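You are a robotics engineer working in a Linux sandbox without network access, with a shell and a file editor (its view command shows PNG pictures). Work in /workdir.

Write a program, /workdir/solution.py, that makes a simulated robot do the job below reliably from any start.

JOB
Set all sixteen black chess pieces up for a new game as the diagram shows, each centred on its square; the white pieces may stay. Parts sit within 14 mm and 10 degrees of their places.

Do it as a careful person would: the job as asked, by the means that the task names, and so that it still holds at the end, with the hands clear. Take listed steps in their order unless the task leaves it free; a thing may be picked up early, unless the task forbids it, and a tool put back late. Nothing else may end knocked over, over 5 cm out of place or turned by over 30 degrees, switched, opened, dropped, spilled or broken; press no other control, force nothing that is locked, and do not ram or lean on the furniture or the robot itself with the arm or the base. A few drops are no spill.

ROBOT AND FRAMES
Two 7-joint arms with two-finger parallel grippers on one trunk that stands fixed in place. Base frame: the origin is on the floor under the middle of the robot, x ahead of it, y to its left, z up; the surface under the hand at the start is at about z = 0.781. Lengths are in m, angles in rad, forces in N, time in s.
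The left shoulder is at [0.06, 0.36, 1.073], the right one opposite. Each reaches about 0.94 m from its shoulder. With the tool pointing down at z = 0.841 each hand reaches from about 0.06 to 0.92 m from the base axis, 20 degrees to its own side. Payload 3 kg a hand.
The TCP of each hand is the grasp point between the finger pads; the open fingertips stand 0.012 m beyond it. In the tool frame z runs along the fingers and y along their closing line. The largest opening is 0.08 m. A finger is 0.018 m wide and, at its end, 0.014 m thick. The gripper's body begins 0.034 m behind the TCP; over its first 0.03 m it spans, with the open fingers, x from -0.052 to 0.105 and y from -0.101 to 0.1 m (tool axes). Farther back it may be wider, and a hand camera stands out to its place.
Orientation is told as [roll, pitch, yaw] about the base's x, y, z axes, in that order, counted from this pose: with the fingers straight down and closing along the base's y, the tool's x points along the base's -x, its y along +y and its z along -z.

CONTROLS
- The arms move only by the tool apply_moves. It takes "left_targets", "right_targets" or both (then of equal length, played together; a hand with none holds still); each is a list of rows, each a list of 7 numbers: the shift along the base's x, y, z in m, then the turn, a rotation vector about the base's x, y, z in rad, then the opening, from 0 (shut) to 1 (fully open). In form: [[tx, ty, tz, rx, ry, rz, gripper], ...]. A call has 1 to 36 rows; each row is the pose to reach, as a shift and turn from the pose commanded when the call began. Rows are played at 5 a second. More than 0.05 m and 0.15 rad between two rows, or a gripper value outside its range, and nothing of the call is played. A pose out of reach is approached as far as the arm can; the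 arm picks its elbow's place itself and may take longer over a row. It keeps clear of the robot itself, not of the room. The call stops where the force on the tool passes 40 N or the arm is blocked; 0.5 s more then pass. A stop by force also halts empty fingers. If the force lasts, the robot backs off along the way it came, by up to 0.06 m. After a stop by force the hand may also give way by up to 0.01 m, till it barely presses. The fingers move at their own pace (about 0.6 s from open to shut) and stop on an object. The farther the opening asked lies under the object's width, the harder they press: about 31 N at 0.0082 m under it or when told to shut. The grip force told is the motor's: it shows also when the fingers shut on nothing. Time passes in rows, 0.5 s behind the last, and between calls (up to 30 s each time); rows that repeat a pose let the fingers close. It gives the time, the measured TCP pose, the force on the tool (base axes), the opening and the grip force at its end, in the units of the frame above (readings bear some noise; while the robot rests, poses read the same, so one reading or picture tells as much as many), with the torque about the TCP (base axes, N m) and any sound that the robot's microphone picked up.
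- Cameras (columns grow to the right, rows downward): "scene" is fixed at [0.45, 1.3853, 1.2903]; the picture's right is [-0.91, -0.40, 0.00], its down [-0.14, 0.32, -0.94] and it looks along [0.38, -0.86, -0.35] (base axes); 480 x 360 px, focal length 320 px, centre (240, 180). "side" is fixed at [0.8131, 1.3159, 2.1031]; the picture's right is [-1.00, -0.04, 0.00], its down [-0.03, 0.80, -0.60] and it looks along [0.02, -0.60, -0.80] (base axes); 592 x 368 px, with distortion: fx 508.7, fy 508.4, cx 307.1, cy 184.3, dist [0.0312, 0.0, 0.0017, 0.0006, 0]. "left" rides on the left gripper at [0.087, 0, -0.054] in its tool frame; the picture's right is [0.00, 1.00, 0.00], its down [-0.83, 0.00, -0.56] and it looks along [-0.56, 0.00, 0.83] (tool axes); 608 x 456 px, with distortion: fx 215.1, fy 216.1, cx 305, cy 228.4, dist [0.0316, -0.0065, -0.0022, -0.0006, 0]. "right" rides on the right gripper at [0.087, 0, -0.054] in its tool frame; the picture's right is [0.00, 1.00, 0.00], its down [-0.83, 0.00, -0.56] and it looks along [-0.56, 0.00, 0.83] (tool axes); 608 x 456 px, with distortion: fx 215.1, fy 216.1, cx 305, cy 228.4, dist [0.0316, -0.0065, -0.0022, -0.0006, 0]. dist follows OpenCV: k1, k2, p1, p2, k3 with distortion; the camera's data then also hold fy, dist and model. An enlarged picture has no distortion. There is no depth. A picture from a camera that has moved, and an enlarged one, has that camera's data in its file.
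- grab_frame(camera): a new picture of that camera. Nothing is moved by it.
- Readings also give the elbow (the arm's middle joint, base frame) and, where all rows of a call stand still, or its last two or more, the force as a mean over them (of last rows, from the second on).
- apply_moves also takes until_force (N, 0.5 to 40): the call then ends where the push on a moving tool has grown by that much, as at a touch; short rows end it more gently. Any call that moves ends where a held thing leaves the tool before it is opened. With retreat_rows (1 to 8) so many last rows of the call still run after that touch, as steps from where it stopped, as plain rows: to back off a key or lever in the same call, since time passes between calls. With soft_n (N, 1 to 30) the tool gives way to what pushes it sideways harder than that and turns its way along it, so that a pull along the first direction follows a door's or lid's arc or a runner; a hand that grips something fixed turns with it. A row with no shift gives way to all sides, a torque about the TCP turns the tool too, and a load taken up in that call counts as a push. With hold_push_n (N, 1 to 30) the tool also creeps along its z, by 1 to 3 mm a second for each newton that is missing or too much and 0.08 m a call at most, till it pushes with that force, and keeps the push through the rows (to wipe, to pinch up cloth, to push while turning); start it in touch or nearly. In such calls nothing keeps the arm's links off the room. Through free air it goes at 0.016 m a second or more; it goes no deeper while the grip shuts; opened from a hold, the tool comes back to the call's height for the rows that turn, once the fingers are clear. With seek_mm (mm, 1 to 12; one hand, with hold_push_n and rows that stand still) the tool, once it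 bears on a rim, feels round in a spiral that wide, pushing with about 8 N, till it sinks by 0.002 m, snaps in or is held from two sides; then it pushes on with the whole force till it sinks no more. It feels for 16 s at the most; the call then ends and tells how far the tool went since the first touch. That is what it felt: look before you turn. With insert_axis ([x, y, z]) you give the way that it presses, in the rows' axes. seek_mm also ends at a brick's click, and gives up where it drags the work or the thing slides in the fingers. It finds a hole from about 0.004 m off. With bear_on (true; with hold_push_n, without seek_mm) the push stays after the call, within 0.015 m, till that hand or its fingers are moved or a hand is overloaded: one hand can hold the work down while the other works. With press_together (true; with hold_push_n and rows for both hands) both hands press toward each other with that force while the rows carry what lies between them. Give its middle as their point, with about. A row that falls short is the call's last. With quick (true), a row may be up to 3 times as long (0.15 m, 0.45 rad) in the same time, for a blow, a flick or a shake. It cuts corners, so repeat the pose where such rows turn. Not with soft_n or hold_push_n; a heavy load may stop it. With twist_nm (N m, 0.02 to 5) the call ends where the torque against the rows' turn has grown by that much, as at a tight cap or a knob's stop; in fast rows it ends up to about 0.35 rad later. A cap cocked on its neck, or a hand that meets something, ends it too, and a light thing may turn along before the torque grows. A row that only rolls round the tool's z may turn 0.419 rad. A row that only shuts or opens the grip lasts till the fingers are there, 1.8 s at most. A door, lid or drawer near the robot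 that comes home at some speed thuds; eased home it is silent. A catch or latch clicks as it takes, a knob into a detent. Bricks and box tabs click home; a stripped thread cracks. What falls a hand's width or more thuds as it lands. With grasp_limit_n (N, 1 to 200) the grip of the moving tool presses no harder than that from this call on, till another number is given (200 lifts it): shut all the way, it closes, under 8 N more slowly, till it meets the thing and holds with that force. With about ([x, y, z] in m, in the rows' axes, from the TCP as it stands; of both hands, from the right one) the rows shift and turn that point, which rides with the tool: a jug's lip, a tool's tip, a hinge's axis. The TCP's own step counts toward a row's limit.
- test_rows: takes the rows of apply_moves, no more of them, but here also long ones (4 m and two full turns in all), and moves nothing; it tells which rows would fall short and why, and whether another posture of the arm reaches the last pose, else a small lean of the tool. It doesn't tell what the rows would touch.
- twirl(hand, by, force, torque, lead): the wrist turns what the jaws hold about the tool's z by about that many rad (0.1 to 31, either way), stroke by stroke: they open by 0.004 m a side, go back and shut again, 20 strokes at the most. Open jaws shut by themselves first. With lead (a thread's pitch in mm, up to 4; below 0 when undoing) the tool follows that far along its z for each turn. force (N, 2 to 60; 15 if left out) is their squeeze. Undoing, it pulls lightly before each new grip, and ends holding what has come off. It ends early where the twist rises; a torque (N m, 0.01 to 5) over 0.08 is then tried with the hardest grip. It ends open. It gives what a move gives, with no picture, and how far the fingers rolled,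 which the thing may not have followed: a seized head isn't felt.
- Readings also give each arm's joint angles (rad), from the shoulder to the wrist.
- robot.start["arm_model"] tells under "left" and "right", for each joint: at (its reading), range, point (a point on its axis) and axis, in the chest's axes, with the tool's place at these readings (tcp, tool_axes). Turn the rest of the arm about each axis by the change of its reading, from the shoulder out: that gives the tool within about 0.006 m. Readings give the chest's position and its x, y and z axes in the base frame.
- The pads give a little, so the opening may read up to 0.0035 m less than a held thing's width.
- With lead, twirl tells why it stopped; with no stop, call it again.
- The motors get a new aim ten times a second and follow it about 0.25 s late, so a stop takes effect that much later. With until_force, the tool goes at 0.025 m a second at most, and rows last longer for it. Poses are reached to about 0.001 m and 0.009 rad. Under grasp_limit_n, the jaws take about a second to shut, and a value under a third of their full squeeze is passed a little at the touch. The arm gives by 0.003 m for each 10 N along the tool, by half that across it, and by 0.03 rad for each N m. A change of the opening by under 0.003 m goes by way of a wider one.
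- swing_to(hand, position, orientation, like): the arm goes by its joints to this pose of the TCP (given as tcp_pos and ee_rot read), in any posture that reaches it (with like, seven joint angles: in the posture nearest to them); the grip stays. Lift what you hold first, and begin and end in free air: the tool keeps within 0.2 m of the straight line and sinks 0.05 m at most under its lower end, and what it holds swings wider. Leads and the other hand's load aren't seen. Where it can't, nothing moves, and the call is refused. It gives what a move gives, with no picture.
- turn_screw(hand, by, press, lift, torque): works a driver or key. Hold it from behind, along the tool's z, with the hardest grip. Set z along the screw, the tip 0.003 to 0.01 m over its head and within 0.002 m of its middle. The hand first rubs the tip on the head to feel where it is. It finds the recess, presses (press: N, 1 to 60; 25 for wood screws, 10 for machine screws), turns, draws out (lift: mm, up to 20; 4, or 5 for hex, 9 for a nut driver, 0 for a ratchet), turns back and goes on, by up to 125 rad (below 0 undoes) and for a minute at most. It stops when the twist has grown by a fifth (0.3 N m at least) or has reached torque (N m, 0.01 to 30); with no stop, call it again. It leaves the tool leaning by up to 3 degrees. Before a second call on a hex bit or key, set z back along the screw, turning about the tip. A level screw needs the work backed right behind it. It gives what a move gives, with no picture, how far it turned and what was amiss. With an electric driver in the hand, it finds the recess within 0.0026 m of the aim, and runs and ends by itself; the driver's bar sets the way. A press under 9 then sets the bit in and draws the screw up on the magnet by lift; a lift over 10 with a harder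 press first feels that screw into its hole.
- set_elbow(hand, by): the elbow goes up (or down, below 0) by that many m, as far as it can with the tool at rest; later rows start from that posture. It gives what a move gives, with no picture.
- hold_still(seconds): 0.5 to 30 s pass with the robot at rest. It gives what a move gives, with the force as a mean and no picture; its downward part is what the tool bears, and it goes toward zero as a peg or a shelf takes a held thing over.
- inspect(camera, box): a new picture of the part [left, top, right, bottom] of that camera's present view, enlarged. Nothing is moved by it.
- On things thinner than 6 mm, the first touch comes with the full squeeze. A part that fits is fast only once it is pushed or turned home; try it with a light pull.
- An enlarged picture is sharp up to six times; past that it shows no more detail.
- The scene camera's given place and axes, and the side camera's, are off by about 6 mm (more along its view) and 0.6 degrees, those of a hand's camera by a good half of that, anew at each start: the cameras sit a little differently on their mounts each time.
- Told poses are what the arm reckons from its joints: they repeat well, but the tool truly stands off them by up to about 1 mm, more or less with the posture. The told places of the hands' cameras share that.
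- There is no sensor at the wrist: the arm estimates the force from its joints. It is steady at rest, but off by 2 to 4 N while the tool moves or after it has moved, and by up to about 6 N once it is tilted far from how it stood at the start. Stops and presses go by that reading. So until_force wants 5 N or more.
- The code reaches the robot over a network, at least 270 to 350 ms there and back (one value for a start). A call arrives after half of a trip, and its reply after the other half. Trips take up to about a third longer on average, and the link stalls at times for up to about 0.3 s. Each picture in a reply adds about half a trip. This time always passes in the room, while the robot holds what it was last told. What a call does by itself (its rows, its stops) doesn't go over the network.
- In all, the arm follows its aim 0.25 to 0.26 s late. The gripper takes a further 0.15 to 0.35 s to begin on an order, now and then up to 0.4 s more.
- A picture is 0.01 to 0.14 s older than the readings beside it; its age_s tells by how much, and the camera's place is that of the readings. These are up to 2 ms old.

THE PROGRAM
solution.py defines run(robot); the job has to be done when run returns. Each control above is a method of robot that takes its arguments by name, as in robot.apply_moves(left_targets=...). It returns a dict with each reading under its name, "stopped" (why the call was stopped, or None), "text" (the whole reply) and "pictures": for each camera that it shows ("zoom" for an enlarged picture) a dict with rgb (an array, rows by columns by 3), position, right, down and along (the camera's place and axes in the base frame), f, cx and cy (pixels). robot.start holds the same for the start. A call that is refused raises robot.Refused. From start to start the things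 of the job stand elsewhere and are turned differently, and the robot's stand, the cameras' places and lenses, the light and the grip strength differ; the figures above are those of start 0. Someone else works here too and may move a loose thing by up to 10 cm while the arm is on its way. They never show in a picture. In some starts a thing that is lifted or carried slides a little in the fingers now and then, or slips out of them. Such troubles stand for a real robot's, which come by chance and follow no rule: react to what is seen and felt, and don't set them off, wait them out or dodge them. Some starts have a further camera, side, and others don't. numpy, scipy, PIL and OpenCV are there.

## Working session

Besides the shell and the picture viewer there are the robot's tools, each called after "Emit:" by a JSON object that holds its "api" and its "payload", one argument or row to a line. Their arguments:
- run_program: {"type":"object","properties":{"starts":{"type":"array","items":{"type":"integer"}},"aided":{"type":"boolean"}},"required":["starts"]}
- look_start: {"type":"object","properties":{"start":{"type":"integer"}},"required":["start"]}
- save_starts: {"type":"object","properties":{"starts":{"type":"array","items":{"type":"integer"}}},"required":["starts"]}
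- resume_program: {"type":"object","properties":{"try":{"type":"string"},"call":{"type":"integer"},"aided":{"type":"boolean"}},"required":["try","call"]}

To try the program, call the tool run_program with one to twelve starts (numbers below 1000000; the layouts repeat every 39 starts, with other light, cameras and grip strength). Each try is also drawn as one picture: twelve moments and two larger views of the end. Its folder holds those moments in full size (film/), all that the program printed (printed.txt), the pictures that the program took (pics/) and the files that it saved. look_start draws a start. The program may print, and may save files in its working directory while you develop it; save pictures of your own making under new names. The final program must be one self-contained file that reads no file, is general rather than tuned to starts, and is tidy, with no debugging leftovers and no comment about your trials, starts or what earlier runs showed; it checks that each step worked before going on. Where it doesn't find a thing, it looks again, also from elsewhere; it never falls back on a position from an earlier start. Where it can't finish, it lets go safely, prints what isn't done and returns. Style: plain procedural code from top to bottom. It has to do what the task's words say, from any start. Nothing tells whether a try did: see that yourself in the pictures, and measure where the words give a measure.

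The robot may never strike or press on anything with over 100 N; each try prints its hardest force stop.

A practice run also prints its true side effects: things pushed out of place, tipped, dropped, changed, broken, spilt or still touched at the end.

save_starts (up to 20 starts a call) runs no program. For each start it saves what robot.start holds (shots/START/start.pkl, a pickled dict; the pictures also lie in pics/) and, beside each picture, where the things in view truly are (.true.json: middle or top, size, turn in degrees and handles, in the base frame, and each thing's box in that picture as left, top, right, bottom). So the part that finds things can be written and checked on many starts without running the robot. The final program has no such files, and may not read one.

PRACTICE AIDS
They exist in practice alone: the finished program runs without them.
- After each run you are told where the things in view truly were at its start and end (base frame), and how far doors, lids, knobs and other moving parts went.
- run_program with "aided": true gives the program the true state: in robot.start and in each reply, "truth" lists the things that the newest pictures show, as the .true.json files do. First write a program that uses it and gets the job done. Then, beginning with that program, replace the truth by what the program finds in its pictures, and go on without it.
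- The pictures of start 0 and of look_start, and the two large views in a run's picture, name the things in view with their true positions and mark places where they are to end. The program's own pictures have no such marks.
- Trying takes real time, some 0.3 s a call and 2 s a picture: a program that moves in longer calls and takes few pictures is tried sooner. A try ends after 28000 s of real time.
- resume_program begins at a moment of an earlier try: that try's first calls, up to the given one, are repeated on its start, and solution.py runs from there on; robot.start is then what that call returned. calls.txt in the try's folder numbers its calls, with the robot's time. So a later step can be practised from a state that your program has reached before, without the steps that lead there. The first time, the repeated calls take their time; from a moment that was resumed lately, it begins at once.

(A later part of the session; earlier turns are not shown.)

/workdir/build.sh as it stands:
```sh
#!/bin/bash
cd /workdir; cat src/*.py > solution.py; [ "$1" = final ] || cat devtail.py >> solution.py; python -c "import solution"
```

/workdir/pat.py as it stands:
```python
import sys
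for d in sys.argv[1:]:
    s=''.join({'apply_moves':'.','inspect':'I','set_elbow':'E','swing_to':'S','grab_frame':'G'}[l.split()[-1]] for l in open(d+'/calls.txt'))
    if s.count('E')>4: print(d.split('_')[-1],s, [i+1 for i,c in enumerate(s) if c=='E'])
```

View /workdir/why2.png

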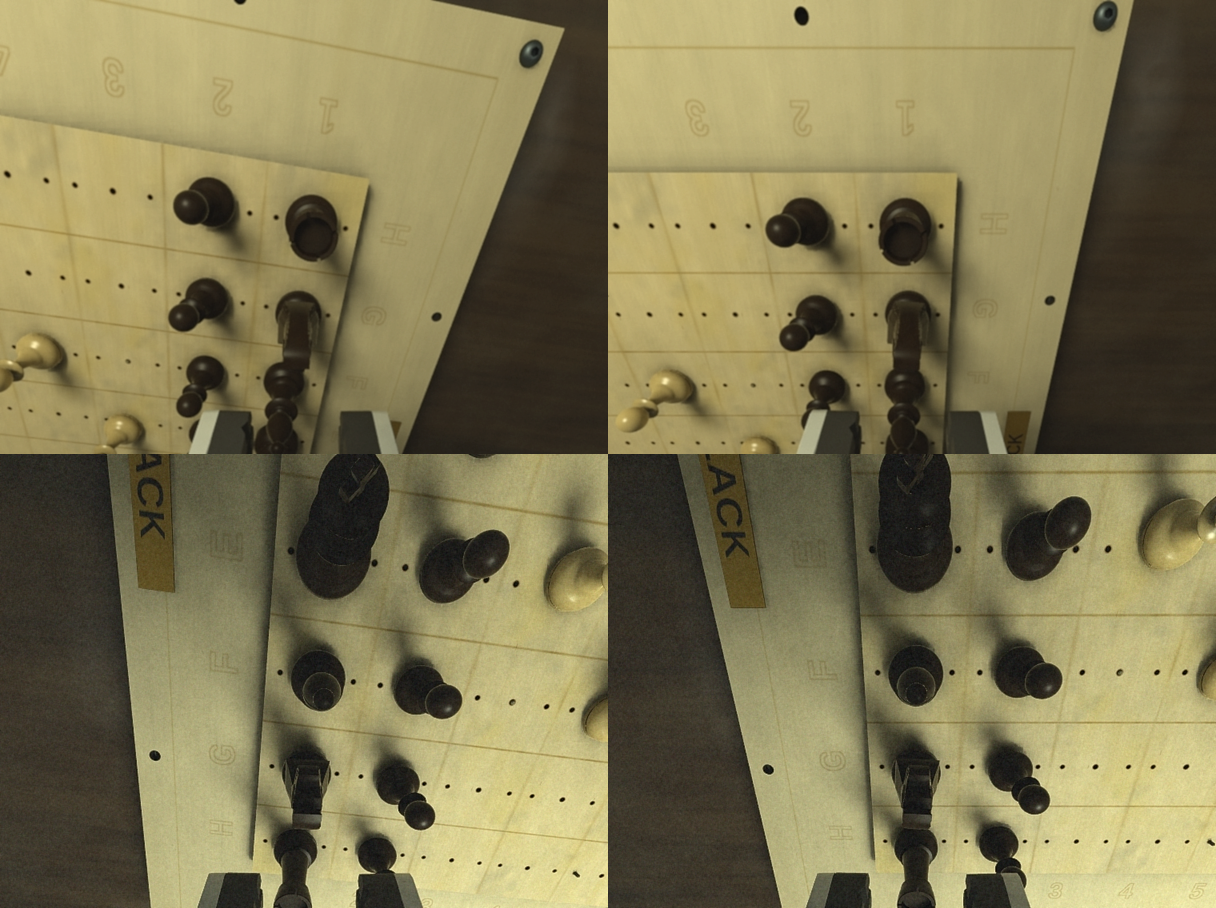

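Emit:
{"api": "run_program", "payload": {
  "starts": [929446,167412,285564,298682,407678,129691,460966,740607,697119,419177,263083,338927],
  "aided": false
}}

```text
start 929446: the program ran to its end; ended at 508 s after 224 calls; force stops 0; side effects: none; picture: runs/022_start929446/film.png
truly, at the start (base frame, m): black rook middle [0.766, 0.181, 0.818], turned -92.0 degrees; black knight middle [0.773, 0.309, 0.82], turned -161.0 degrees; black bishop middle [0.811, 0.139, 0.824], turned -179.0 degrees; black queen middle [0.848, 0.071, 0.829], turned -80.0 degrees; black king middle [0.524, 0.259, 0.793], turned -92.0 degrees; black bishop middle [0.633, -0.003, 0.824], turned -171.0 degrees; black knight middle [0.697, -0.024, 0.82], turned 179.0 degrees; black rook middle [0.532, 0.103, 0.793], turned 96.0 degrees; black pawn middle [0.719, 0.289, 0.813], turned -91.0 degrees; black pawn middle [0.716, 0.233, 0.813], turned -87.0 degrees; black pawn middle [0.702, 0.16, 0.813], turned -91.0 degrees; black pawn middle [0.75, 0.129, 0.813], turned -28.0 degrees; black pawn middle [0.789, 0.066, 0.813], turned -83.0 degrees; black pawn middle [0.769, -0.099, 0.813], turned -89.0 degrees; black pawn middle [0.77, -0.036, 0.813], turned -83.0 degrees; black pawn middle [0.688, -0.086, 0.813], turned -35.0 degrees
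truly, at the end (base frame, m): black rook middle [0.612, 0.288, 0.818], turned -93.0 degrees; black knight middle [0.611, 0.237, 0.82], turned 89.0 degrees; black bishop middle [0.61, 0.181, 0.824], turned 106.0 degrees; black queen middle [0.61, 0.126, 0.829], turned -170.0 degrees; black king middle [0.612, 0.069, 0.834], turned -132.0 degrees; black bishop middle [0.611, 0.019, 0.824], turned -171.0 degrees; black knight middle [0.612, -0.033, 0.82], turned 93.0 degrees; black rook middle [0.611, -0.091, 0.818], turned 14.0 degrees; black pawn middle [0.664, 0.289, 0.813], turned -92.0 degrees; black pawn middle [0.665, 0.234, 0.813], turned -87.0 degrees; black pawn middle [0.666, 0.181, 0.813], turned -91.0 degrees; black pawn middle [0.664, 0.126, 0.813], turned -28.0 degrees; black pawn middle [0.665, 0.072, 0.813], turned -171.0 degrees; black pawn middle [0.664, -0.088, 0.813], turned 46.0 degrees; black pawn middle [0.665, 0.019, 0.813], turned 7.0 degrees; black pawn middle [0.664, -0.038, 0.814], turned -35.0 degrees
All sixteen black pieces stand on their squares.

start 167412: the program ran to its end; ended at 1535 s after 595 calls; force stops 0; side effects: black pawn h2 on the floor; picture: runs/022_start167412/film.png
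truly, at the start (base frame, m): black rook middle [0.785, 0.187, 0.818], turned -78.0 degrees; black knight middle [0.78, 0.287, 0.82], turned -79.0 degrees; black bishop middle [0.827, 0.118, 0.824], turned 23.0 degrees; black queen middle [0.83, 0.065, 0.829], turned -86.0 degrees; black king middle [0.626, 0.265, 0.834], turned 119.0 degrees; black bishop middle [0.678, 0.013, 0.824], turned -96.0 degrees; black knight middle [0.728, -0.038, 0.82], turned -26.0 degrees; black rook middle [0.59, 0.086, 0.818], turned -174.0 degrees; black pawn middle [0.694, 0.295, 0.813], turned 101.0 degrees; black pawn middle [0.715, 0.236, 0.813], turned -99.0 degrees; black pawn middle [0.74, 0.176, 0.813], turned -86.0 degrees; black pawn middle [0.707, 0.124, 0.813], turned -102.0 degrees; black pawn middle [0.777, 0.078, 0.813], turned -96.0 degrees; black pawn middle [0.779, -0.095, 0.813], turned -94.0 degrees; black pawn middle [0.79, -0.043, 0.813], turned -88.0 degrees; black pawn middle [0.697, -0.161, 0.791], turned 37.0 degrees
truly, at the end (base frame, m): black rook middle [0.61, 0.288, 0.818], turned -93.0 degrees; black knight middle [0.61, 0.238, 0.82], turned 89.0 degrees; black bishop middle [0.61, 0.179, 0.824], turned -37.0 degrees; black queen middle [0.61, 0.125, 0.829], turned -161.0 degrees; black king middle [0.611, 0.072, 0.834], turned 119.0 degrees; black bishop middle [0.612, 0.018, 0.824], turned -96.0 degrees; black knight middle [0.61, -0.033, 0.82], turned 90.0 degrees; black rook middle [0.611, -0.089, 0.818], turned -174.0 degrees; black pawn middle [0.665, 0.289, 0.813], turned 102.0 degrees; black pawn middle [0.666, 0.234, 0.813], turned -113.0 degrees; black pawn middle [0.667, 0.182, 0.813], turned -86.0 degrees; black pawn middle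 [0.666, 0.127, 0.813], turned -88.0 degrees; black pawn middle [0.665, 0.073, 0.813], turned -95.0 degrees; black pawn middle [0.664, -0.09, 0.813], turned -109.0 degrees; black pawn middle [0.662, -0.037, 0.814], turned 3.0 degrees; black pawn middle [0.88, -0.254, 0.01], turned 133.0 degrees
Not done: 1 of the black pieces could not be found.

start 285564: the program ran to its end; ended at 521 s after 222 calls; force stops 0; side effects: none; picture: runs/022_start285564/film.png
truly, at the start (base frame, m): black rook middle [0.778, 0.172, 0.818], turned -80.0 degrees; black knight middle [0.789, 0.262, 0.82], turned -107.0 degrees; black bishop middle [0.843, 0.117, 0.824], turned 11.0 degrees; black queen middle [0.839, 0.058, 0.829], turned -87.0 degrees; black king middle [0.611, 0.221, 0.834], turned -89.0 degrees; black bishop middle [0.661, 0.033, 0.824], turned -84.0 degrees; black knight middle [0.694, -0.042, 0.82], turned -163.0 degrees; black rook middle [0.544, 0.043, 0.793], turned -109.0 degrees; black pawn middle [0.697, 0.312, 0.813], turned -156.0 degrees; black pawn middle [0.724, 0.258, 0.813], turned -13.0 degrees; black pawn middle [0.715, 0.185, 0.813], turned 133.0 degrees; black pawn middle [0.714, 0.127, 0.813], turned -91.0 degrees; black pawn middle [0.78, 0.093, 0.813], turned -98.0 degrees; black pawn middle [0.792, -0.162, 0.791], turned -26.0 degrees; black pawn middle [0.751, -0.041, 0.813], turned 88.0 degrees; black pawn middle [0.693, -0.107, 0.813], turned -159.0 degrees
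truly, at the end (base frame, m): black rook middle [0.611, 0.288, 0.818], turned -66.0 degrees; black knight middle [0.611, 0.237, 0.82], turned 89.0 degrees; black bishop middle [0.61, 0.179, 0.824], turned -64.0 degrees; black queen middle [0.61, 0.127, 0.829], turned -177.0 degrees; black king middle [0.61, 0.071, 0.834], turned -88.0 degrees; black bishop middle [0.611, 0.019, 0.824], turned -84.0 degrees; black knight middle [0.611, -0.034, 0.82], turned 91.0 degrees; black rook middle [0.612, -0.09, 0.818], turned -71.0 degrees; black pawn middle [0.665, 0.288, 0.813], turned -157.0 degrees; black pawn middle [0.663, 0.235, 0.813], turned -12.0 degrees; black pawn middle [0.666, 0.18, 0.813], turned 133.0 degrees; black pawn middle [0.665, 0.125, 0.813], turned -91.0 degrees; black pawn middle [0.663, 0.071, 0.813], turned -129.0 degrees; black pawn middle [0.666, -0.09, 0.813], turned -109.0 degrees; black pawn middle [0.667, 0.02, 0.813], turned 87.0 degrees; black pawn middle [0.669, -0.033, 0.814], turned -159.0 degrees
All sixteen black pieces stand on their squares.

start 298682: the program ran to its end; ended at 570 s after 247 calls; force stops 0; side effects: none; picture: runs/022_start298682/film.png
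truly, at the start (base frame, m): black rook middle [0.777, -0.04, 0.818], turned 64.0 degrees; black knight middle [0.788, 0.088, 0.82], turned -155.0 degrees; black bishop middle [0.832, -0.062, 0.824], turned 10.0 degrees; black queen middle [0.851, -0.125, 0.829], turned 18.0 degrees; black king middle [0.52, 0.062, 0.793], turned 97.0 degrees; black bishop middle [0.636, -0.19, 0.824], turned 128.0 degrees; black knight middle [0.714, -0.231, 0.82], turned -21.0 degrees; black rook middle [0.609, -0.135, 0.818], turned -118.0 degrees; black pawn middle [0.725, 0.098, 0.813], turned -100.0 degrees; black pawn middle [0.735, 0.036, 0.813], turned -72.0 degrees; black pawn middle [0.712, -0.026, 0.813], turned -77.0 degrees; black pawn middle [0.728, -0.071, 0.813], turned -88.0 degrees; black pawn middle [0.793, -0.123, 0.813], turned -159.0 degrees; black pawn middle [0.762, -0.362, 0.791], turned -147.0 degrees; black pawn middle [0.786, -0.26, 0.813], turned 63.0 degrees; black pawn middle [0.719, -0.312, 0.813], turned -36.0 degrees
truly, at the end (base frame, m): black rook middle [0.61, 0.089, 0.818], turned 49.0 degrees; black knight middle [0.611, 0.036, 0.82], turned 90.0 degrees; black bishop middle [0.61, -0.02, 0.824], turned -51.0 degrees; black queen middle [0.612, -0.074, 0.829], turned 108.0 degrees; black king middle [0.611, -0.128, 0.834], turned 11.0 degrees; black bishop middle [0.612, -0.182, 0.824], turned 127.0 degrees; black knight middle [0.611, -0.233, 0.82], turned 91.0 degrees; black rook middle [0.612, -0.289, 0.818], turned -118.0 degrees; black pawn middle [0.666, 0.089, 0.813], turned -100.0 degrees; black pawn middle [0.665, 0.035, 0.813], turned -87.0 degrees; black pawn middle [0.665, -0.019, 0.813], turned -77.0 degrees; black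 pawn middle [0.665, -0.073, 0.813], turned -88.0 degrees; black pawn middle [0.666, -0.128, 0.813], turned -159.0 degrees; black pawn middle [0.665, -0.289, 0.813], turned -49.0 degrees; black pawn middle [0.666, -0.182, 0.813], turned 63.0 degrees; black pawn middle [0.662, -0.233, 0.814], turned -35.0 degrees
All sixteen black pieces stand on their squares.

start 407678: the program ran to its end; ended at 450 s after 198 calls; force stops 0; side effects: none; picture: runs/022_start407678/film.png
truly, at the start (base frame, m): black rook middle [0.767, 0.19, 0.818], turned -84.0 degrees; black knight middle [0.773, 0.289, 0.82], turned -84.0 degrees; black bishop middle [0.817, 0.137, 0.824], turned -176.0 degrees; black queen middle [0.859, 0.088, 0.829], turned -6.0 degrees; black king middle [0.593, 0.25, 0.834], turned 141.0 degrees; black bishop middle [0.665, 0.0, 0.824], turned -86.0 degrees; black knight middle [0.72, -0.04, 0.82], turned -21.0 degrees; black rook middle [0.633, 0.072, 0.818], turned -126.0 degrees; black pawn middle [0.711, 0.3, 0.813], turned -87.0 degrees; black pawn middle [0.737, 0.237, 0.813], turned -81.0 degrees; black pawn middle [0.705, 0.171, 0.813], turned -86.0 degrees; black pawn middle [0.726, 0.124, 0.813], turned -82.0 degrees; black pawn middle [0.799, 0.067, 0.813], turned 58.0 degrees; black pawn middle [0.794, -0.091, 0.813], turned 173.0 degrees; black pawn middle [0.79, -0.035, 0.813], turned -78.0 degrees; black pawn middle [0.688, -0.087, 0.813], turned -90.0 degrees
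truly, at the end (base frame, m): black rook middle [0.61, 0.289, 0.818], turned -84.0 degrees; black knight middle [0.611, 0.237, 0.82], turned 89.0 degrees; black bishop middle [0.61, 0.179, 0.824], turned 94.0 degrees; black queen middle [0.612, 0.126, 0.829], turned -111.0 degrees; black king middle [0.612, 0.073, 0.834], turned 141.0 degrees; black bishop middle [0.613, 0.017, 0.824], turned -86.0 degrees; black knight middle [0.612, -0.033, 0.82], turned 93.0 degrees; black rook middle [0.614, -0.091, 0.818], turned -126.0 degrees; black pawn middle [0.665, 0.287, 0.813], turned -87.0 degrees; black pawn middle [0.665, 0.234, 0.813], turned -80.0 degrees; black pawn middle [0.666, 0.179, 0.813], turned -85.0 degrees; black pawn middle [0.665, 0.126, 0.813], turned -82.0 degrees; black pawn middle [0.666, 0.071, 0.813], turned -93.0 degrees; black pawn middle [0.666, -0.09, 0.813], turned -111.0 degrees; black pawn middle [0.665, 0.019, 0.813], turned 26.0 degrees; black pawn middle [0.668, -0.036, 0.814], turned -90.0 degrees
All sixteen black pieces stand on their squares.

start 129691: the program ran to its end; ended at 440 s after 203 calls; force stops 0; side effects: none; picture: runs/022_start129691/film.png
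truly, at the start (base frame, m): black rook middle [0.769, 0.093, 0.818], turned -91.0 degrees; black knight middle [0.806, 0.193, 0.82], turned 44.0 degrees; black bishop middle [0.819, 0.054, 0.824], turned -44.0 degrees; black queen middle [0.826, -0.016, 0.829], turned -92.0 degrees; black king middle [0.598, 0.164, 0.834], turned 31.0 degrees; black bishop middle [0.65, -0.077, 0.824], turned 5.0 degrees; black knight middle [0.709, -0.122, 0.82], turned -11.0 degrees; black rook middle [0.591, -0.031, 0.818], turned -22.0 degrees; black pawn middle [0.749, 0.176, 0.813], turned 12.0 degrees; black pawn middle [0.699, 0.124, 0.813], turned -80.0 degrees; black pawn middle [0.724, 0.079, 0.813], turned -88.0 degrees; black pawn middle [0.703, 0.032, 0.813], turned -103.0 degrees; black pawn middle [0.776, -0.015, 0.813], turned -84.0 degrees; black pawn middle [0.765, -0.197, 0.813], turned 19.0 degrees; black pawn middle [0.783, -0.133, 0.813], turned -91.0 degrees; black pawn middle [0.687, -0.173, 0.813], turned -91.0 degrees
truly, at the end (base frame, m): black rook middle [0.613, 0.188, 0.818], turned -45.0 degrees; black knight middle [0.611, 0.135, 0.82], turned 91.0 degrees; black bishop middle [0.61, 0.08, 0.824], turned -104.0 degrees; black queen middle [0.61, 0.028, 0.829], turned -2.0 degrees; black king middle [0.611, -0.026, 0.834], turned 75.0 degrees; black bishop middle [0.611, -0.083, 0.824], turned 5.0 degrees; black knight middle [0.61, -0.132, 0.82], turned 93.0 degrees; black rook middle [0.612, -0.187, 0.818], turned -22.0 degrees; black pawn middle [0.663, 0.188, 0.813], turned 12.0 degrees; black pawn middle [0.664, 0.134, 0.813], turned -80.0 degrees; black pawn middle [0.665, 0.079, 0.813], turned -88.0 degrees; black pawn middle [0.664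, 0.028, 0.813], turned -103.0 degrees; black pawn middle [0.664, -0.027, 0.813], turned 96.0 degrees; black pawn middle [0.667, -0.191, 0.813], turned 19.0 degrees; black pawn middle [0.666, -0.082, 0.813], turned -61.0 degrees; black pawn middle [0.665, -0.135, 0.814], turned -91.0 degrees
All sixteen black pieces stand on their squares.

start 460966: the program ran to its end; ended at 726 s after 306 calls; force stops 0; side effects: none; picture: runs/022_start460966/film.png
truly, at the start (base frame, m): black rook middle [0.796, 0.106, 0.818], turned 118.0 degrees; black knight middle [0.794, 0.209, 0.82], turned -149.0 degrees; black bishop middle [0.804, 0.037, 0.824], turned 125.0 degrees; black queen middle [0.842, -0.047, 0.829], turned -61.0 degrees; black king middle [0.505, 0.105, 0.786], turned -129.0 degrees; black bishop middle [0.645, -0.084, 0.824], turned -131.0 degrees; black knight middle [0.728, -0.143, 0.82], turned 111.0 degrees; black rook middle [0.536, -0.022, 0.793], turned -114.0 degrees; black pawn middle [0.736, 0.2, 0.813], turned -87.0 degrees; black pawn middle [0.707, 0.128, 0.813], turned -88.0 degrees; black pawn middle [0.7, 0.077, 0.813], turned -91.0 degrees; black pawn middle [0.721, 0.037, 0.813], turned -88.0 degrees; black pawn middle [0.78, -0.032, 0.813], turned -82.0 degrees; black pawn middle [0.753, -0.26, 0.791], turned 166.0 degrees; black pawn middle [0.793, -0.138, 0.813], turned -114.0 degrees; black pawn middle [0.687, -0.206, 0.813], turned 176.0 degrees
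truly, at the end (base frame, m): black rook middle [0.61, 0.187, 0.818], turned 57.0 degrees; black knight middle [0.611, 0.136, 0.82], turned 89.0 degrees; black bishop middle [0.611, 0.08, 0.824], turned 66.0 degrees; black queen middle [0.61, 0.026, 0.829], turned 29.0 degrees; black king middle [0.609, -0.032, 0.834], turned -68.0 degrees; black bishop middle [0.612, -0.082, 0.824], turned -131.0 degrees; black knight middle [0.611, -0.134, 0.82], turned 88.0 degrees; black rook middle [0.612, -0.19, 0.818], turned 32.0 degrees; black pawn middle [0.663, 0.188, 0.813], turned -86.0 degrees; black pawn middle [0.664, 0.134, 0.813], turned -88.0 degrees; black pawn middle [0.665, 0.08, 0.813], turned -91.0 degrees; black pawn middle [0.665, 0.025, 0.813], turned -88.0 degrees; black pawn middle [0.665, -0.027, 0.813], turned -142.0 degrees; black pawn middle [0.666, -0.189, 0.813], turned 87.0 degrees; black pawn middle [0.666, -0.082, 0.813], turned -115.0 degrees; black pawn middle [0.668, -0.137, 0.814], turned 175.0 degrees
All sixteen black pieces stand on their squares.

start 740607: the program ran to its end; ended at 641 s after 279 calls; force stops 0; side effects: none; picture: runs/022_start740607/film.png
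truly, at the start (base frame, m): black rook middle [0.784, 0.091, 0.818], turned -16.0 degrees; black knight middle [0.789, 0.181, 0.82], turned 55.0 degrees; black bishop middle [0.85, 0.021, 0.824], turned 10.0 degrees; black queen middle [0.854, -0.05, 0.829], turned -76.0 degrees; black king middle [0.625, 0.158, 0.834], turned -116.0 degrees; black bishop middle [0.632, -0.089, 0.824], turned -137.0 degrees; black knight middle [0.706, -0.117, 0.82], turned -9.0 degrees; black rook middle [0.529, -0.026, 0.793], turned 90.0 degrees; black pawn middle [0.699, 0.197, 0.813], turned -98.0 degrees; black pawn middle [0.727, 0.138, 0.813], turned -85.0 degrees; black pawn middle [0.704, 0.088, 0.813], turned -94.0 degrees; black pawn middle [0.718, 0.045, 0.813], turned -84.0 degrees; black pawn middle [0.799, -0.01, 0.813], turned 36.0 degrees; black pawn middle [0.766, -0.214, 0.813], turned 156.0 degrees; black pawn middle [0.758, -0.15, 0.813], turned -90.0 degrees; black pawn middle [0.686, -0.196, 0.813], turned -8.0 degrees
truly, at the end (base frame, m): black rook middle [0.611, 0.19, 0.818], turned -62.0 degrees; black knight middle [0.611, 0.137, 0.82], turned 92.0 degrees; black bishop middle [0.61, 0.081, 0.824], turned -80.0 degrees; black queen middle [0.611, 0.025, 0.829], turned -121.0 degrees; black king middle [0.612, -0.026, 0.834], turned -108.0 degrees; black bishop middle [0.611, -0.082, 0.824], turned -136.0 degrees; black knight middle [0.611, -0.133, 0.82], turned 91.0 degrees; black rook middle [0.612, -0.19, 0.818], turned 146.0 degrees; black pawn middle [0.665, 0.19, 0.813], turned -99.0 degrees; black pawn middle [0.666, 0.136, 0.813], turned -86.0 degrees; black pawn middle [0.666, 0.081, 0.813], turned -95.0 degrees; black pawn middle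 [0.665, 0.026, 0.813], turned -83.0 degrees; black pawn middle [0.666, -0.028, 0.813], turned 171.0 degrees; black pawn middle [0.666, -0.189, 0.813], turned 156.0 degrees; black pawn middle [0.666, -0.081, 0.813], turned -90.0 degrees; black pawn middle [0.667, -0.136, 0.814], turned -8.0 degrees
All sixteen black pieces stand on their squares.

start 697119: the program ran to its end; ended at 2318 s after 882 calls; force stops 0; side effects: none; picture: runs/022_start697119/film.png
truly, at the start (base frame, m): black rook middle [0.782, 0.07, 0.818], turned -90.0 degrees; black knight middle [0.798, 0.184, 0.82], turned 62.0 degrees; black bishop middle [0.831, 0.028, 0.824], turned 15.0 degrees; black queen middle [0.856, -0.029, 0.829], turned -112.0 degrees; black king middle [0.604, 0.143, 0.834], turned -95.0 degrees; black bishop middle [0.683, -0.089, 0.824], turned -70.0 degrees; black knight middle [0.729, -0.144, 0.82], turned -15.0 degrees; black rook middle [0.608, -0.053, 0.818], turned 90.0 degrees; black pawn middle [0.738, 0.198, 0.813], turned -87.0 degrees; black pawn middle [0.723, 0.124, 0.813], turned -105.0 degrees; black pawn middle [0.732, 0.078, 0.813], turned -111.0 degrees; black pawn middle [0.711, 0.026, 0.813], turned -101.0 degrees; black pawn middle [0.787, -0.029, 0.813], turned -78.0 degrees; black pawn middle [0.799, -0.259, 0.791], turned 39.0 degrees; black pawn middle [0.786, -0.13, 0.813], turned -85.0 degrees; black pawn middle [0.737, -0.199, 0.813], turned 14.0 degrees
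truly, at the end (base frame, m): black rook middle [0.611, 0.189, 0.818], turned -59.0 degrees; black knight middle [0.611, 0.14, 0.82], turned 92.0 degrees; black bishop middle [0.61, 0.08, 0.824], turned -68.0 degrees; black queen middle [0.611, 0.027, 0.829], turned -157.0 degrees; black king middle [0.612, -0.028, 0.834], turned -95.0 degrees; black bishop middle [0.612, -0.082, 0.824], turned -70.0 degrees; black knight middle [0.611, -0.133, 0.82], turned 91.0 degrees; black rook middle [0.613, -0.189, 0.818], turned 90.0 degrees; black pawn middle [0.664, 0.187, 0.813], turned -87.0 degrees; black pawn middle [0.665, 0.135, 0.813], turned -106.0 degrees; black pawn middle [0.664, 0.078, 0.813], turned -111.0 degrees; black pawn middle [0.665, 0.027, 0.813], turned -101.0 degrees; black pawn middle [0.664, -0.026, 0.813], turned -33.0 degrees; black pawn middle [0.664, -0.191, 0.813], turned 100.0 degrees; black pawn middle [0.665, -0.081, 0.813], turned -84.0 degrees; black pawn middle [0.666, -0.139, 0.814], turned 15.0 degrees
All sixteen black pieces stand on their squares.

start 419177: the program ran to its end; ended at 531 s after 225 calls; force stops 0; side effects: none; picture: runs/022_start419177/film.png
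truly, at the start (base frame, m): black rook middle [0.776, 0.202, 0.818], turned -115.0 degrees; black knight middle [0.803, 0.276, 0.82], turned -148.0 degrees; black bishop middle [0.842, 0.132, 0.824], turned 1.0 degrees; black queen middle [0.836, 0.079, 0.829], turned -62.0 degrees; black king middle [0.616, 0.264, 0.834], turned 31.0 degrees; black bishop middle [0.654, 0.02, 0.824], turned -79.0 degrees; black knight middle [0.724, -0.018, 0.82], turned -10.0 degrees; black rook middle [0.591, 0.066, 0.818], turned 92.0 degrees; black pawn middle [0.705, 0.361, 0.791], turned 174.0 degrees; black pawn middle [0.714, 0.255, 0.813], turned -92.0 degrees; black pawn middle [0.717, 0.183, 0.813], turned -80.0 degrees; black pawn middle [0.713, 0.139, 0.813], turned -97.0 degrees; black pawn middle [0.772, 0.091, 0.813], turned -80.0 degrees; black pawn middle [0.807, -0.157, 0.791], turned -24.0 degrees; black pawn middle [0.779, -0.03, 0.813], turned -85.0 degrees; black pawn middle [0.732, -0.093, 0.813], turned -87.0 degrees
truly, at the end (base frame, m): black rook middle [0.611, 0.288, 0.818], turned -115.0 degrees; black knight middle [0.611, 0.236, 0.82], turned 90.0 degrees; black bishop middle [0.61, 0.179, 0.824], turned -59.0 degrees; black queen middle [0.61, 0.126, 0.829], turned -137.0 degrees; black king middle [0.61, 0.072, 0.834], turned 32.0 degrees; black bishop middle [0.61, 0.018, 0.824], turned -80.0 degrees; black knight middle [0.607, -0.029, 0.82], turned 91.0 degrees; black rook middle [0.611, -0.087, 0.818], turned 101.0 degrees; black pawn middle [0.665, 0.072, 0.813], turned 34.0 degrees; black pawn middle [0.664, 0.289, 0.813], turned -92.0 degrees; black pawn middle [0.665, 0.234, 0.813], turned -80.0 degrees; black pawn middle [0.666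, 0.18, 0.813], turned -67.0 degrees; black pawn middle [0.665, 0.126, 0.813], turned -80.0 degrees; black pawn middle [0.665, -0.087, 0.813], turned -115.0 degrees; black pawn middle [0.664, 0.02, 0.813], turned 5.0 degrees; black pawn middle [0.665, -0.035, 0.814], turned -87.0 degrees
All sixteen black pieces stand on their squares.

start 263083: the program ran to its end; ended at 664 s after 276 calls; force stops 0; side effects: none; picture: runs/022_start263083/film.png
truly, at the start (base frame, m): black rook middle [0.796, 0.113, 0.818], turned -8.0 degrees; black knight middle [0.794, 0.181, 0.82], turned 134.0 degrees; black bishop middle [0.848, 0.031, 0.824], turned -9.0 degrees; black queen middle [0.835, -0.034, 0.829], turned -91.0 degrees; black king middle [0.624, 0.156, 0.834], turned -84.0 degrees; black bishop middle [0.639, -0.105, 0.824], turned -74.0 degrees; black knight middle [0.722, -0.149, 0.82], turned -22.0 degrees; black rook middle [0.601, -0.027, 0.818], turned -115.0 degrees; black pawn middle [0.712, 0.197, 0.813], turned 83.0 degrees; black pawn middle [0.709, 0.149, 0.813], turned -85.0 degrees; black pawn middle [0.727, 0.087, 0.813], turned -84.0 degrees; black pawn middle [0.733, 0.039, 0.813], turned -80.0 degrees; black pawn middle [0.773, -0.012, 0.813], turned -87.0 degrees; black pawn middle [0.8, -0.181, 0.815], turned 167.0 degrees; black pawn middle [0.778, -0.133, 0.813], turned -90.0 degrees; black pawn middle [0.686, -0.262, 0.791], turned 38.0 degrees
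truly, at the end (base frame, m): black rook middle [0.61, 0.189, 0.818], turned -85.0 degrees; black knight middle [0.611, 0.136, 0.82], turned 89.0 degrees; black bishop middle [0.611, 0.081, 0.824], turned -99.0 degrees; black queen middle [0.611, 0.027, 0.829], turned -16.0 degrees; black king middle [0.611, -0.025, 0.834], turned -85.0 degrees; black bishop middle [0.611, -0.082, 0.824], turned -74.0 degrees; black knight middle [0.611, -0.132, 0.82], turned 92.0 degrees; black rook middle [0.611, -0.188, 0.818], turned -109.0 degrees; black pawn middle [0.667, 0.189, 0.813], turned 83.0 degrees; black pawn middle [0.665, 0.134, 0.813], turned -85.0 degrees; black pawn middle [0.666, 0.08, 0.813], turned -84.0 degrees; black pawn middle [0.665, 0.027, 0.813], turned -80.0 degrees; black pawn middle [0.664, -0.027, 0.813], turned 138.0 degrees; black pawn middle [0.668, -0.131, 0.814], turned 169.0 degrees; black pawn middle [0.664, -0.081, 0.813], turned -79.0 degrees; black pawn middle [0.666, -0.191, 0.813], turned -87.0 degrees
All sixteen black pieces stand on their squares.

start 338927: the program ran to its end; ended at 559 s after 244 calls; force stops 0; side effects: none; picture: runs/022_start338927/film.png
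truly, at the start (base frame, m): black rook middle [0.778, 0.144, 0.818], turned -80.0 degrees; black knight middle [0.798, 0.226, 0.82], turned -122.0 degrees; black bishop middle [0.832, 0.088, 0.824], turned 10.0 degrees; black queen middle [0.835, 0.034, 0.829], turned -77.0 degrees; black king middle [0.519, 0.168, 0.793], turned 88.0 degrees; black bishop middle [0.648, -0.062, 0.824], turned -163.0 degrees; black knight middle [0.727, -0.08, 0.82], turned -14.0 degrees; black rook middle [0.592, 0.053, 0.818], turned -92.0 degrees; black pawn middle [0.693, 0.259, 0.813], turned 94.0 degrees; black pawn middle [0.718, 0.177, 0.813], turned -91.0 degrees; black pawn middle [0.725, 0.124, 0.813], turned -99.0 degrees; black pawn middle [0.715, 0.078, 0.813], turned -90.0 degrees; black pawn middle [0.78, 0.035, 0.813], turned -74.0 degrees; black pawn middle [0.76, -0.216, 0.791], turned 34.0 degrees; black pawn middle [0.792, -0.105, 0.813], turned -79.0 degrees; black pawn middle [0.721, -0.144, 0.813], turned -93.0 degrees
truly, at the end (base frame, m): black rook middle [0.611, 0.238, 0.818], turned -64.0 degrees; black knight middle [0.611, 0.186, 0.82], turned 91.0 degrees; black bishop middle [0.611, 0.13, 0.824], turned -44.0 degrees; black queen middle [0.61, 0.074, 0.829], turned -171.0 degrees; black king middle [0.612, 0.022, 0.834], turned 86.0 degrees; black bishop middle [0.611, -0.033, 0.824], turned -164.0 degrees; black knight middle [0.611, -0.084, 0.82], turned 92.0 degrees; black rook middle [0.613, -0.141, 0.818], turned -78.0 degrees; black pawn middle [0.664, 0.238, 0.813], turned 94.0 degrees; black pawn middle [0.665, 0.184, 0.813], turned -91.0 degrees; black pawn middle [0.665, 0.13, 0.813], turned -99.0 degrees; black pawn middle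 [0.665, 0.076, 0.813], turned -90.0 degrees; black pawn middle [0.663, 0.022, 0.813], turned -165.0 degrees; black pawn middle [0.666, -0.14, 0.813], turned 133.0 degrees; black pawn middle [0.664, -0.032, 0.813], turned -19.0 degrees; black pawn middle [0.668, -0.086, 0.814], turned -93.0 degrees
All sixteen black pieces stand on their squares.
```

```bash
cd /workdir && python pat.py runs/022_* | cut -c1-1000
```

```text
start167412 .E.I.I.I.I.E.I.I.I.I...I.....E.I.I.I.I.E.I.I.I.IE.I.I.I.I.E.I.I.I.I.I......I.I......I.I.......I..I......I.I......I.I......I.I......I..I......I.I......I...I......I.I......I...I......I.I......I.I.......I.I......IE.I.I.I.I.E.I.I.I.I.SE.I.I.I.I.E.I.I.I.IE.I.I.I.I.E.I.I.I.IE.I.I.I.I.E.I.I.I.IE.I.I.I.I.E.I.I.I.IE.I.I.I.I.E.I.I.I.IE.I.I.I.I.E.I.I.I.IE.I.I.I.I.E.I.I.I.IE.I.I.I.I.E.I.I.I.IE.I.I.I.I.SE.I.I.I.IE.I.I.I.I.E.I.I.I.IE.I.I.I.I.E.I.I.I.IE.I.I.I.I.E.I.I.I.IE.I.I.I.I.E.I.I.I.IE.I.I.I.I.E.I.I.I.IE.I.I.I.I.SE.I.I.I.IE.I.I.I.I.E.I.I.I.IE.I.I.I.I.E.I.I.I.IE.I.I.I.I.E.I.I.I.IE.I.I.I.I.E.I.I.I.I. [2, 12, 30, 40, 49, 59, 211, 221, 232, 242, 251, 261, 270, 280, 289, 299, 308, 318, 327, 337, 346, 356, 365, 375, 384, 395, 404, 414, 423, 433, 442, 452, 461, 471, 480, 490, 499, 510, 519, 529, 538, 548, 557, 567, 576, 586]
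start263083 .E.I.I.I.I.E.I.I.I.I...I....E.I.I.I.I.E.I.I.I.I...I....E.I.I.I.I.E.I.I.I.I...I........I.I......I.IE.I.I.I.I.SE.I.I.I.I.I......I..I.......I.I......I...I......I.I......I.I......I.I......I.I......I.I......I...I......I..I......I.I.......I.I......I...I.......IE..I.I.I.I.E.I.I.I.I. [2, 12, 29, 39, 56, 66, 99, 110, 256, 267]
start298682 .E.I.I.I.I.E.I.I.I.I.IE.I.I.I.I.E.I.I.I.I.I......I...I.......I.I.........I.I......I.I.......I.I......I.I......I.I......I.I......I.I......I.I......I.I......I.I......I...I......I.I.......I...I......I..I......I..I......I..I......IE.I.I.I.I.E.I.I.I.I. [2, 12, 23, 33, 228, 238]
start338927 .E.I.I.I.I.E.I.I.I.I....I........I.I.........I.I......I.I....E.I.I.I.I.E.I.I.I.I.I......I..I......I.I.......I.I......I.I......I.I......I.I......I.I......I..I......I.I......I..I......I...I.......I.I......I.I......I..I......IE..I.I.I.I.E.I.I.I.I. [2, 12, 62, 72, 224, 235]
start460966 .E.I.I.I.I.E.I.I.I.I...IE.I.I.I.I.E.I.I.I.I.I....E.I.I.I.I.E.I.I.I.IE.I.I.I.I.E.I.I.I.I...I.I........I..I......I...I........I....I.........I.I......I.I......I..I......I...I......I.I......I.I......I.I......I.I......I...I......I.I......I.I......I..I.......I.I......I.I......I...I......IE..I.I.I.I.SE.I.I.I.I. [2, 12, 25, 35, 50, 60, 69, 79, 285, 297]
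start697119 .E.I.I.I.I.E.I.I.I.I...I.........I.I......I.I......I.I......I.I....E.I.I.I.I.E.I.I.I.I..I.........I...I.......I.I......I...I......I.I......I.I......I.I......I.I......I...I......I...I......I...IE.I.I.I.I.E.I.I.I.I.S...I.......I..I.....E..I.I.I.I.E.I.I.I.I.I......I.I......I..I.......I.IE..I.I.I.I.E.I.I.I.I.IE.I.I.I.I.E.I.I.I.I.I......I.I......I.I......I.I......I.I......I.I......I.I......I.I......IE.I.I.I.I.E.I.I.I.I..I....E..I.I.I.I.E.I.I.I.I.I.I......IE.I.I.I.I.E.I.I.I.I.IE..I.I.I.I.E.I.I.I.I.I......I.I......I.I......I.I......I.I......I.I......I.I......IE..I.I.I.I.E.I.I.I.I..I....E.I.I.I.I.E.I.I.I.IE.I.I.I.I.E.I.I.I.I..I.......I...I.......I..I....I..IE.I.I.I.I.E.I.I.I.IE.I.I.I.I.E.I.I.I.I.IE.I.I.I.I.E.I.I.I.IE.I.I.I.I.E.I.I.I.I.IE.I.I.I.I.E.I.I.I.IE.I.I.I.I.E.I.I.I.I.I......I...I.I.......I.I.........I.I......I.I......I.I......I..I......I...I........IE..I.I.I.I.E.I.I.I.I. [2, 12, 68, 78, 194, 204, 235, 246, 286, 297, 308, 318, 399, 409, 425, 436, 456, 466, 477, 488, 560, 571,
start740607 .E.I.I.I.I.E.I.I.I.I.I......I...I.......I.I......I.I......I.I......IE..I.I.I.I.E.I.I.I.I.I......I.I.......I....I......I.I......I.I...E.I.I.I.I.E.I.I.I.I.S..I......I.I......I.I......I...I......I.I......I.I......I...I......I...I.......I...I.......I...I.......IE..I.I.I.I.E.I.I.I.I. [2, 12, 69, 80, 134, 144, 259, 270]
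start929446 .E.I.I.I.I.E.I.I.I.I....I........I.I........I.I......I.I......I.I......I.I...E..I.I.I.I.E.I.I.I.I..I.......I.I......I.I......I.I......I.I......I..I......I.I......I.I......I..I......I...I.......I.I......IE..I.I.I.I.E.I.I.I.I. [2, 12, 78, 89, 204, 215]
```

View /workdir/runs/022_start167412/film.png

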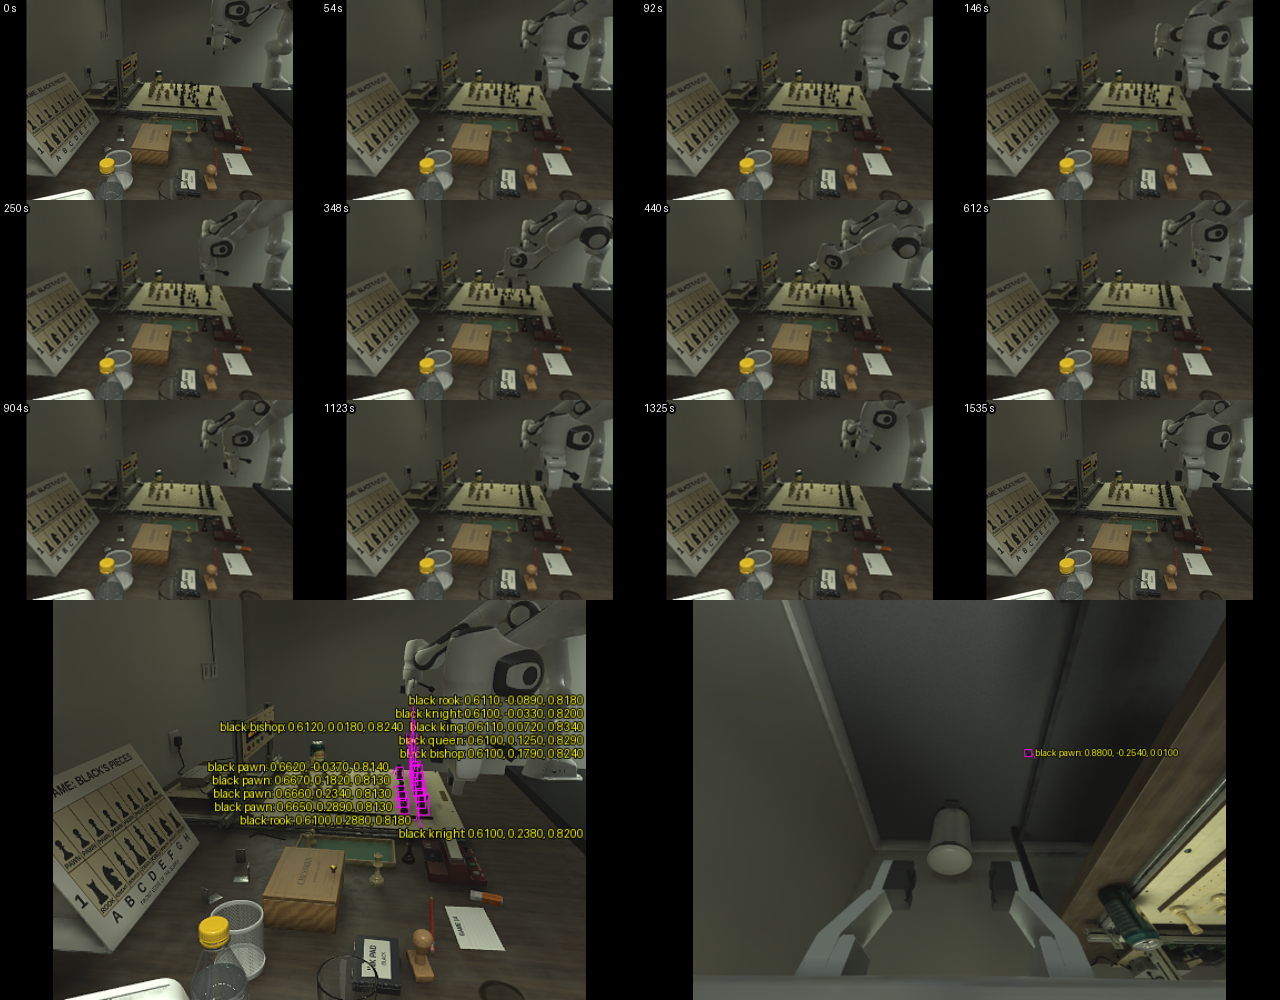

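```bash
cd /workdir && sed -n 20,31p runs/022_start167412/calls.txt; cat > sheet.py <<'EOF'
import sys,glob,cv2,numpy as np
d=sys.argv[1]; W=int(sys.argv[2]); J=list(map(int,sys.argv[3:]))
P=sorted(glob.glob(d+'/pics/*_zoom.png'),key=lambda p:int(p.split('/')[-1].split('_')[0])); ims=[]
w=1500//W; h=w*3//4
for j in J:
    im=cv2.imread(P[j]); im=np.clip(im*(160/np.percentile(im,80)),0,255).astype(np.uint8); im=cv2.resize(im,(w,h),interpolation=cv2.INTER_AREA)
    cv2.putText(im,f"pic{j}",(5,18),0,.55,(0,0,255),2); ims.append(im)
while len(ims)%W: ims.append(ims[0]*0)
cv2.imwrite('sheet.png',np.vstack([np.hstack(ims[i:i+W]) for i in range(0,len(ims),W)]))
EOF
python sheet.py runs/022_start167412 3 7 8 9 12 17 18
```

```text
20 35.4 s inspect
21 54.4 s apply_moves
22 58.5 s apply_moves
23 60.3 s apply_moves
24 60.7 s inspect
25 65.0 s apply_moves
26 66.4 s apply_moves
27 70.8 s apply_moves
28 73.0 s apply_moves
29 75.0 s apply_moves
30 76.2 s set_elbow
31 79.0 s apply_moves
```

View /workdir/sheet.png

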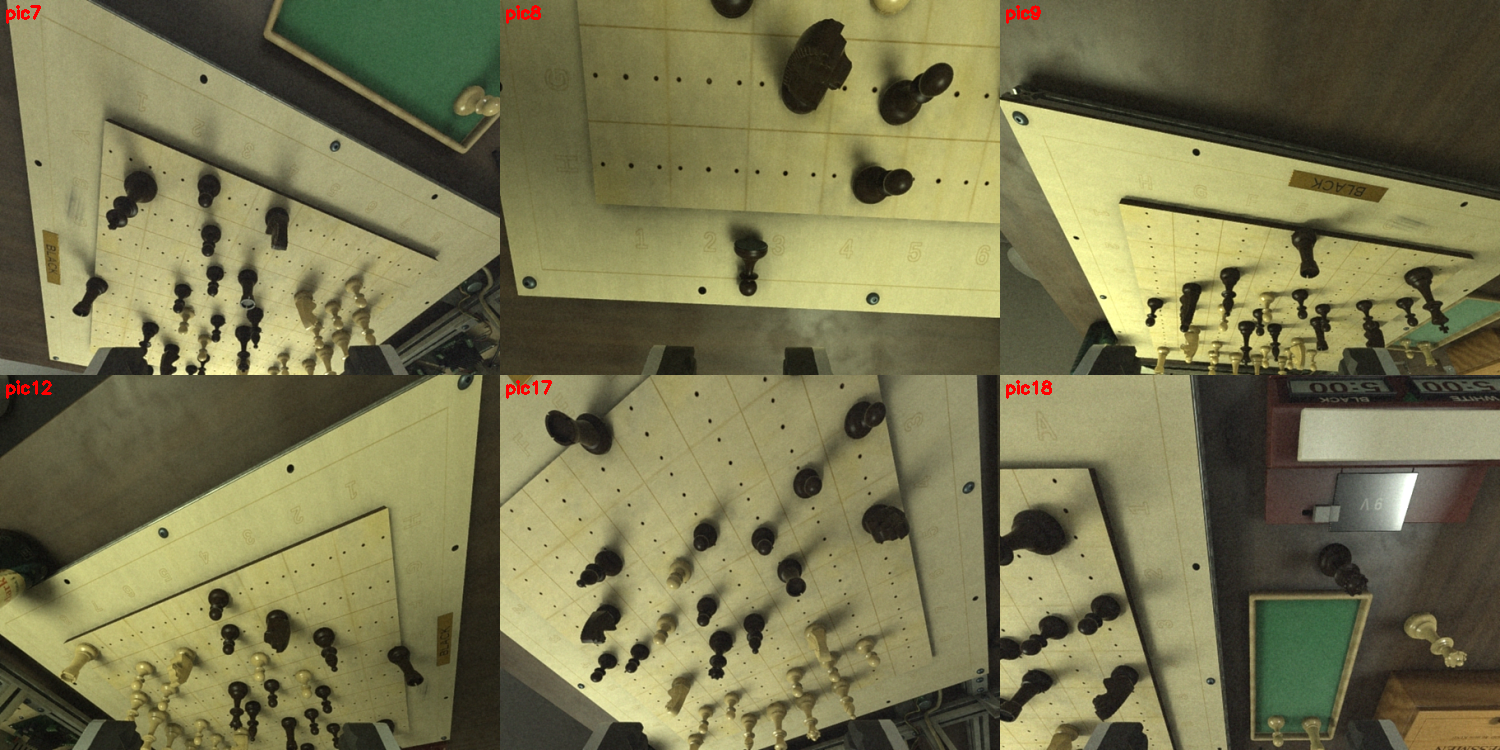

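```bash
cd /workdir && ./build.sh && echo "MAX_IDLE_ROUNDS = 3" >> solution.py
```

```text
(no output)
```

Emit:
{"api": "run_program", "payload": {
  "starts": [167412,697119],
  "aided": true
}}

```text
start 167412: the program ran to its end; ended at 497 s after 205 calls; force stops 0; side effects: none; picture: runs/023_start167412/film.png
truly, at the start (base frame, m): black rook middle [0.785, 0.187, 0.818], turned -78.0 degrees; black knight middle [0.78, 0.287, 0.82], turned -79.0 degrees; black bishop middle [0.827, 0.118, 0.824], turned 23.0 degrees; black queen middle [0.83, 0.065, 0.829], turned -86.0 degrees; black king middle [0.626, 0.265, 0.834], turned 119.0 degrees; black bishop middle [0.678, 0.013, 0.824], turned -96.0 degrees; black knight middle [0.728, -0.038, 0.82], turned -26.0 degrees; black rook middle [0.59, 0.086, 0.818], turned -174.0 degrees; black pawn middle [0.694, 0.295, 0.813], turned 101.0 degrees; black pawn middle [0.715, 0.236, 0.813], turned -99.0 degrees; black pawn middle [0.74, 0.176, 0.813], turned -86.0 degrees; black pawn middle [0.707, 0.124, 0.813], turned -102.0 degrees; black pawn middle [0.777, 0.078, 0.813], turned -96.0 degrees; black pawn middle [0.779, -0.095, 0.813], turned -94.0 degrees; black pawn middle [0.79, -0.043, 0.813], turned -88.0 degrees; black pawn middle [0.697, -0.161, 0.791], turned 37.0 degrees
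truly, at the end (base frame, m): black rook middle [0.612, 0.289, 0.818], turned -94.0 degrees; black knight middle [0.611, 0.238, 0.82], turned 87.0 degrees; black bishop middle [0.61, 0.181, 0.824], turned -37.0 degrees; black queen middle [0.61, 0.127, 0.829], turned -161.0 degrees; black king middle [0.611, 0.073, 0.834], turned 119.0 degrees; black bishop middle [0.611, 0.018, 0.824], turned -96.0 degrees; black knight middle [0.61, -0.033, 0.82], turned 89.0 degrees; black rook middle [0.612, -0.09, 0.818], turned -174.0 degrees; black pawn middle [0.665, 0.288, 0.813], turned 101.0 degrees; black pawn middle [0.666, 0.235, 0.813], turned -114.0 degrees; black pawn middle [0.665, 0.18, 0.813], turned -86.0 degrees; black pawn middle [0.666, 0.127, 0.813], turned -102.0 degrees; black pawn middle [0.665, 0.073, 0.813], turned -96.0 degrees; black pawn middle [0.664, -0.038, 0.814], turned -64.0 degrees; black pawn middle [0.667, 0.018, 0.813], turned -88.0 degrees; black pawn middle [0.665, -0.09, 0.813], turned 131.0 degrees
All sixteen black pieces stand on their squares.
surveys 2 moves 16 failed 0 sounds 0 stops 1 elbow 1.1271 swings 0

start 697119: the program ran to its end; ended at 622 s after 257 calls; force stops 1, the hardest at 40 N; side effects: none; picture: runs/023_start697119/film.png
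truly, at the start (base frame, m): black rook middle [0.782, 0.07, 0.818], turned -90.0 degrees; black knight middle [0.798, 0.184, 0.82], turned 62.0 degrees; black bishop middle [0.831, 0.028, 0.824], turned 15.0 degrees; black queen middle [0.856, -0.029, 0.829], turned -112.0 degrees; black king middle [0.604, 0.143, 0.834], turned -95.0 degrees; black bishop middle [0.683, -0.089, 0.824], turned -70.0 degrees; black knight middle [0.729, -0.144, 0.82], turned -15.0 degrees; black rook middle [0.608, -0.053, 0.818], turned 90.0 degrees; black pawn middle [0.738, 0.198, 0.813], turned -87.0 degrees; black pawn middle [0.723, 0.124, 0.813], turned -105.0 degrees; black pawn middle [0.732, 0.078, 0.813], turned -111.0 degrees; black pawn middle [0.711, 0.026, 0.813], turned -101.0 degrees; black pawn middle [0.787, -0.029, 0.813], turned -78.0 degrees; black pawn middle [0.799, -0.259, 0.791], turned 39.0 degrees; black pawn middle [0.786, -0.13, 0.813], turned -85.0 degrees; black pawn middle [0.737, -0.199, 0.813], turned 14.0 degrees
truly, at the end (base frame, m): black rook middle [0.609, 0.186, 0.818], turned -150.0 degrees; black knight middle [0.612, -0.135, 0.82], turned 92.0 degrees; black bishop middle [0.611, 0.078, 0.824], turned -76.0 degrees; black queen middle [0.611, 0.028, 0.829], turned -52.0 degrees; black king middle [0.612, -0.026, 0.834], turned -95.0 degrees; black bishop middle [0.611, -0.081, 0.824], turned -70.0 degrees; black knight middle [0.612, 0.134, 0.82], turned 85.0 degrees; black rook middle [0.611, -0.189, 0.818], turned 85.0 degrees; black pawn middle [0.664, 0.188, 0.813], turned -72.0 degrees; black pawn middle [0.664, 0.134, 0.813], turned -104.0 degrees; black pawn middle [0.664, 0.077, 0.813], turned -111.0 degrees; black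 pawn middle [0.665, 0.024, 0.813], turned -101.0 degrees; black pawn middle [0.663, -0.029, 0.813], turned -138.0 degrees; black pawn middle [0.665, -0.19, 0.813], turned 99.0 degrees; black pawn middle [0.665, -0.081, 0.813], turned -70.0 degrees; black pawn middle [0.668, -0.139, 0.814], turned 14.0 degrees
All sixteen black pieces stand on their squares.
surveys 3 moves 20 failed 1 sounds 0 stops 2 elbow 1.111 swings 0
```

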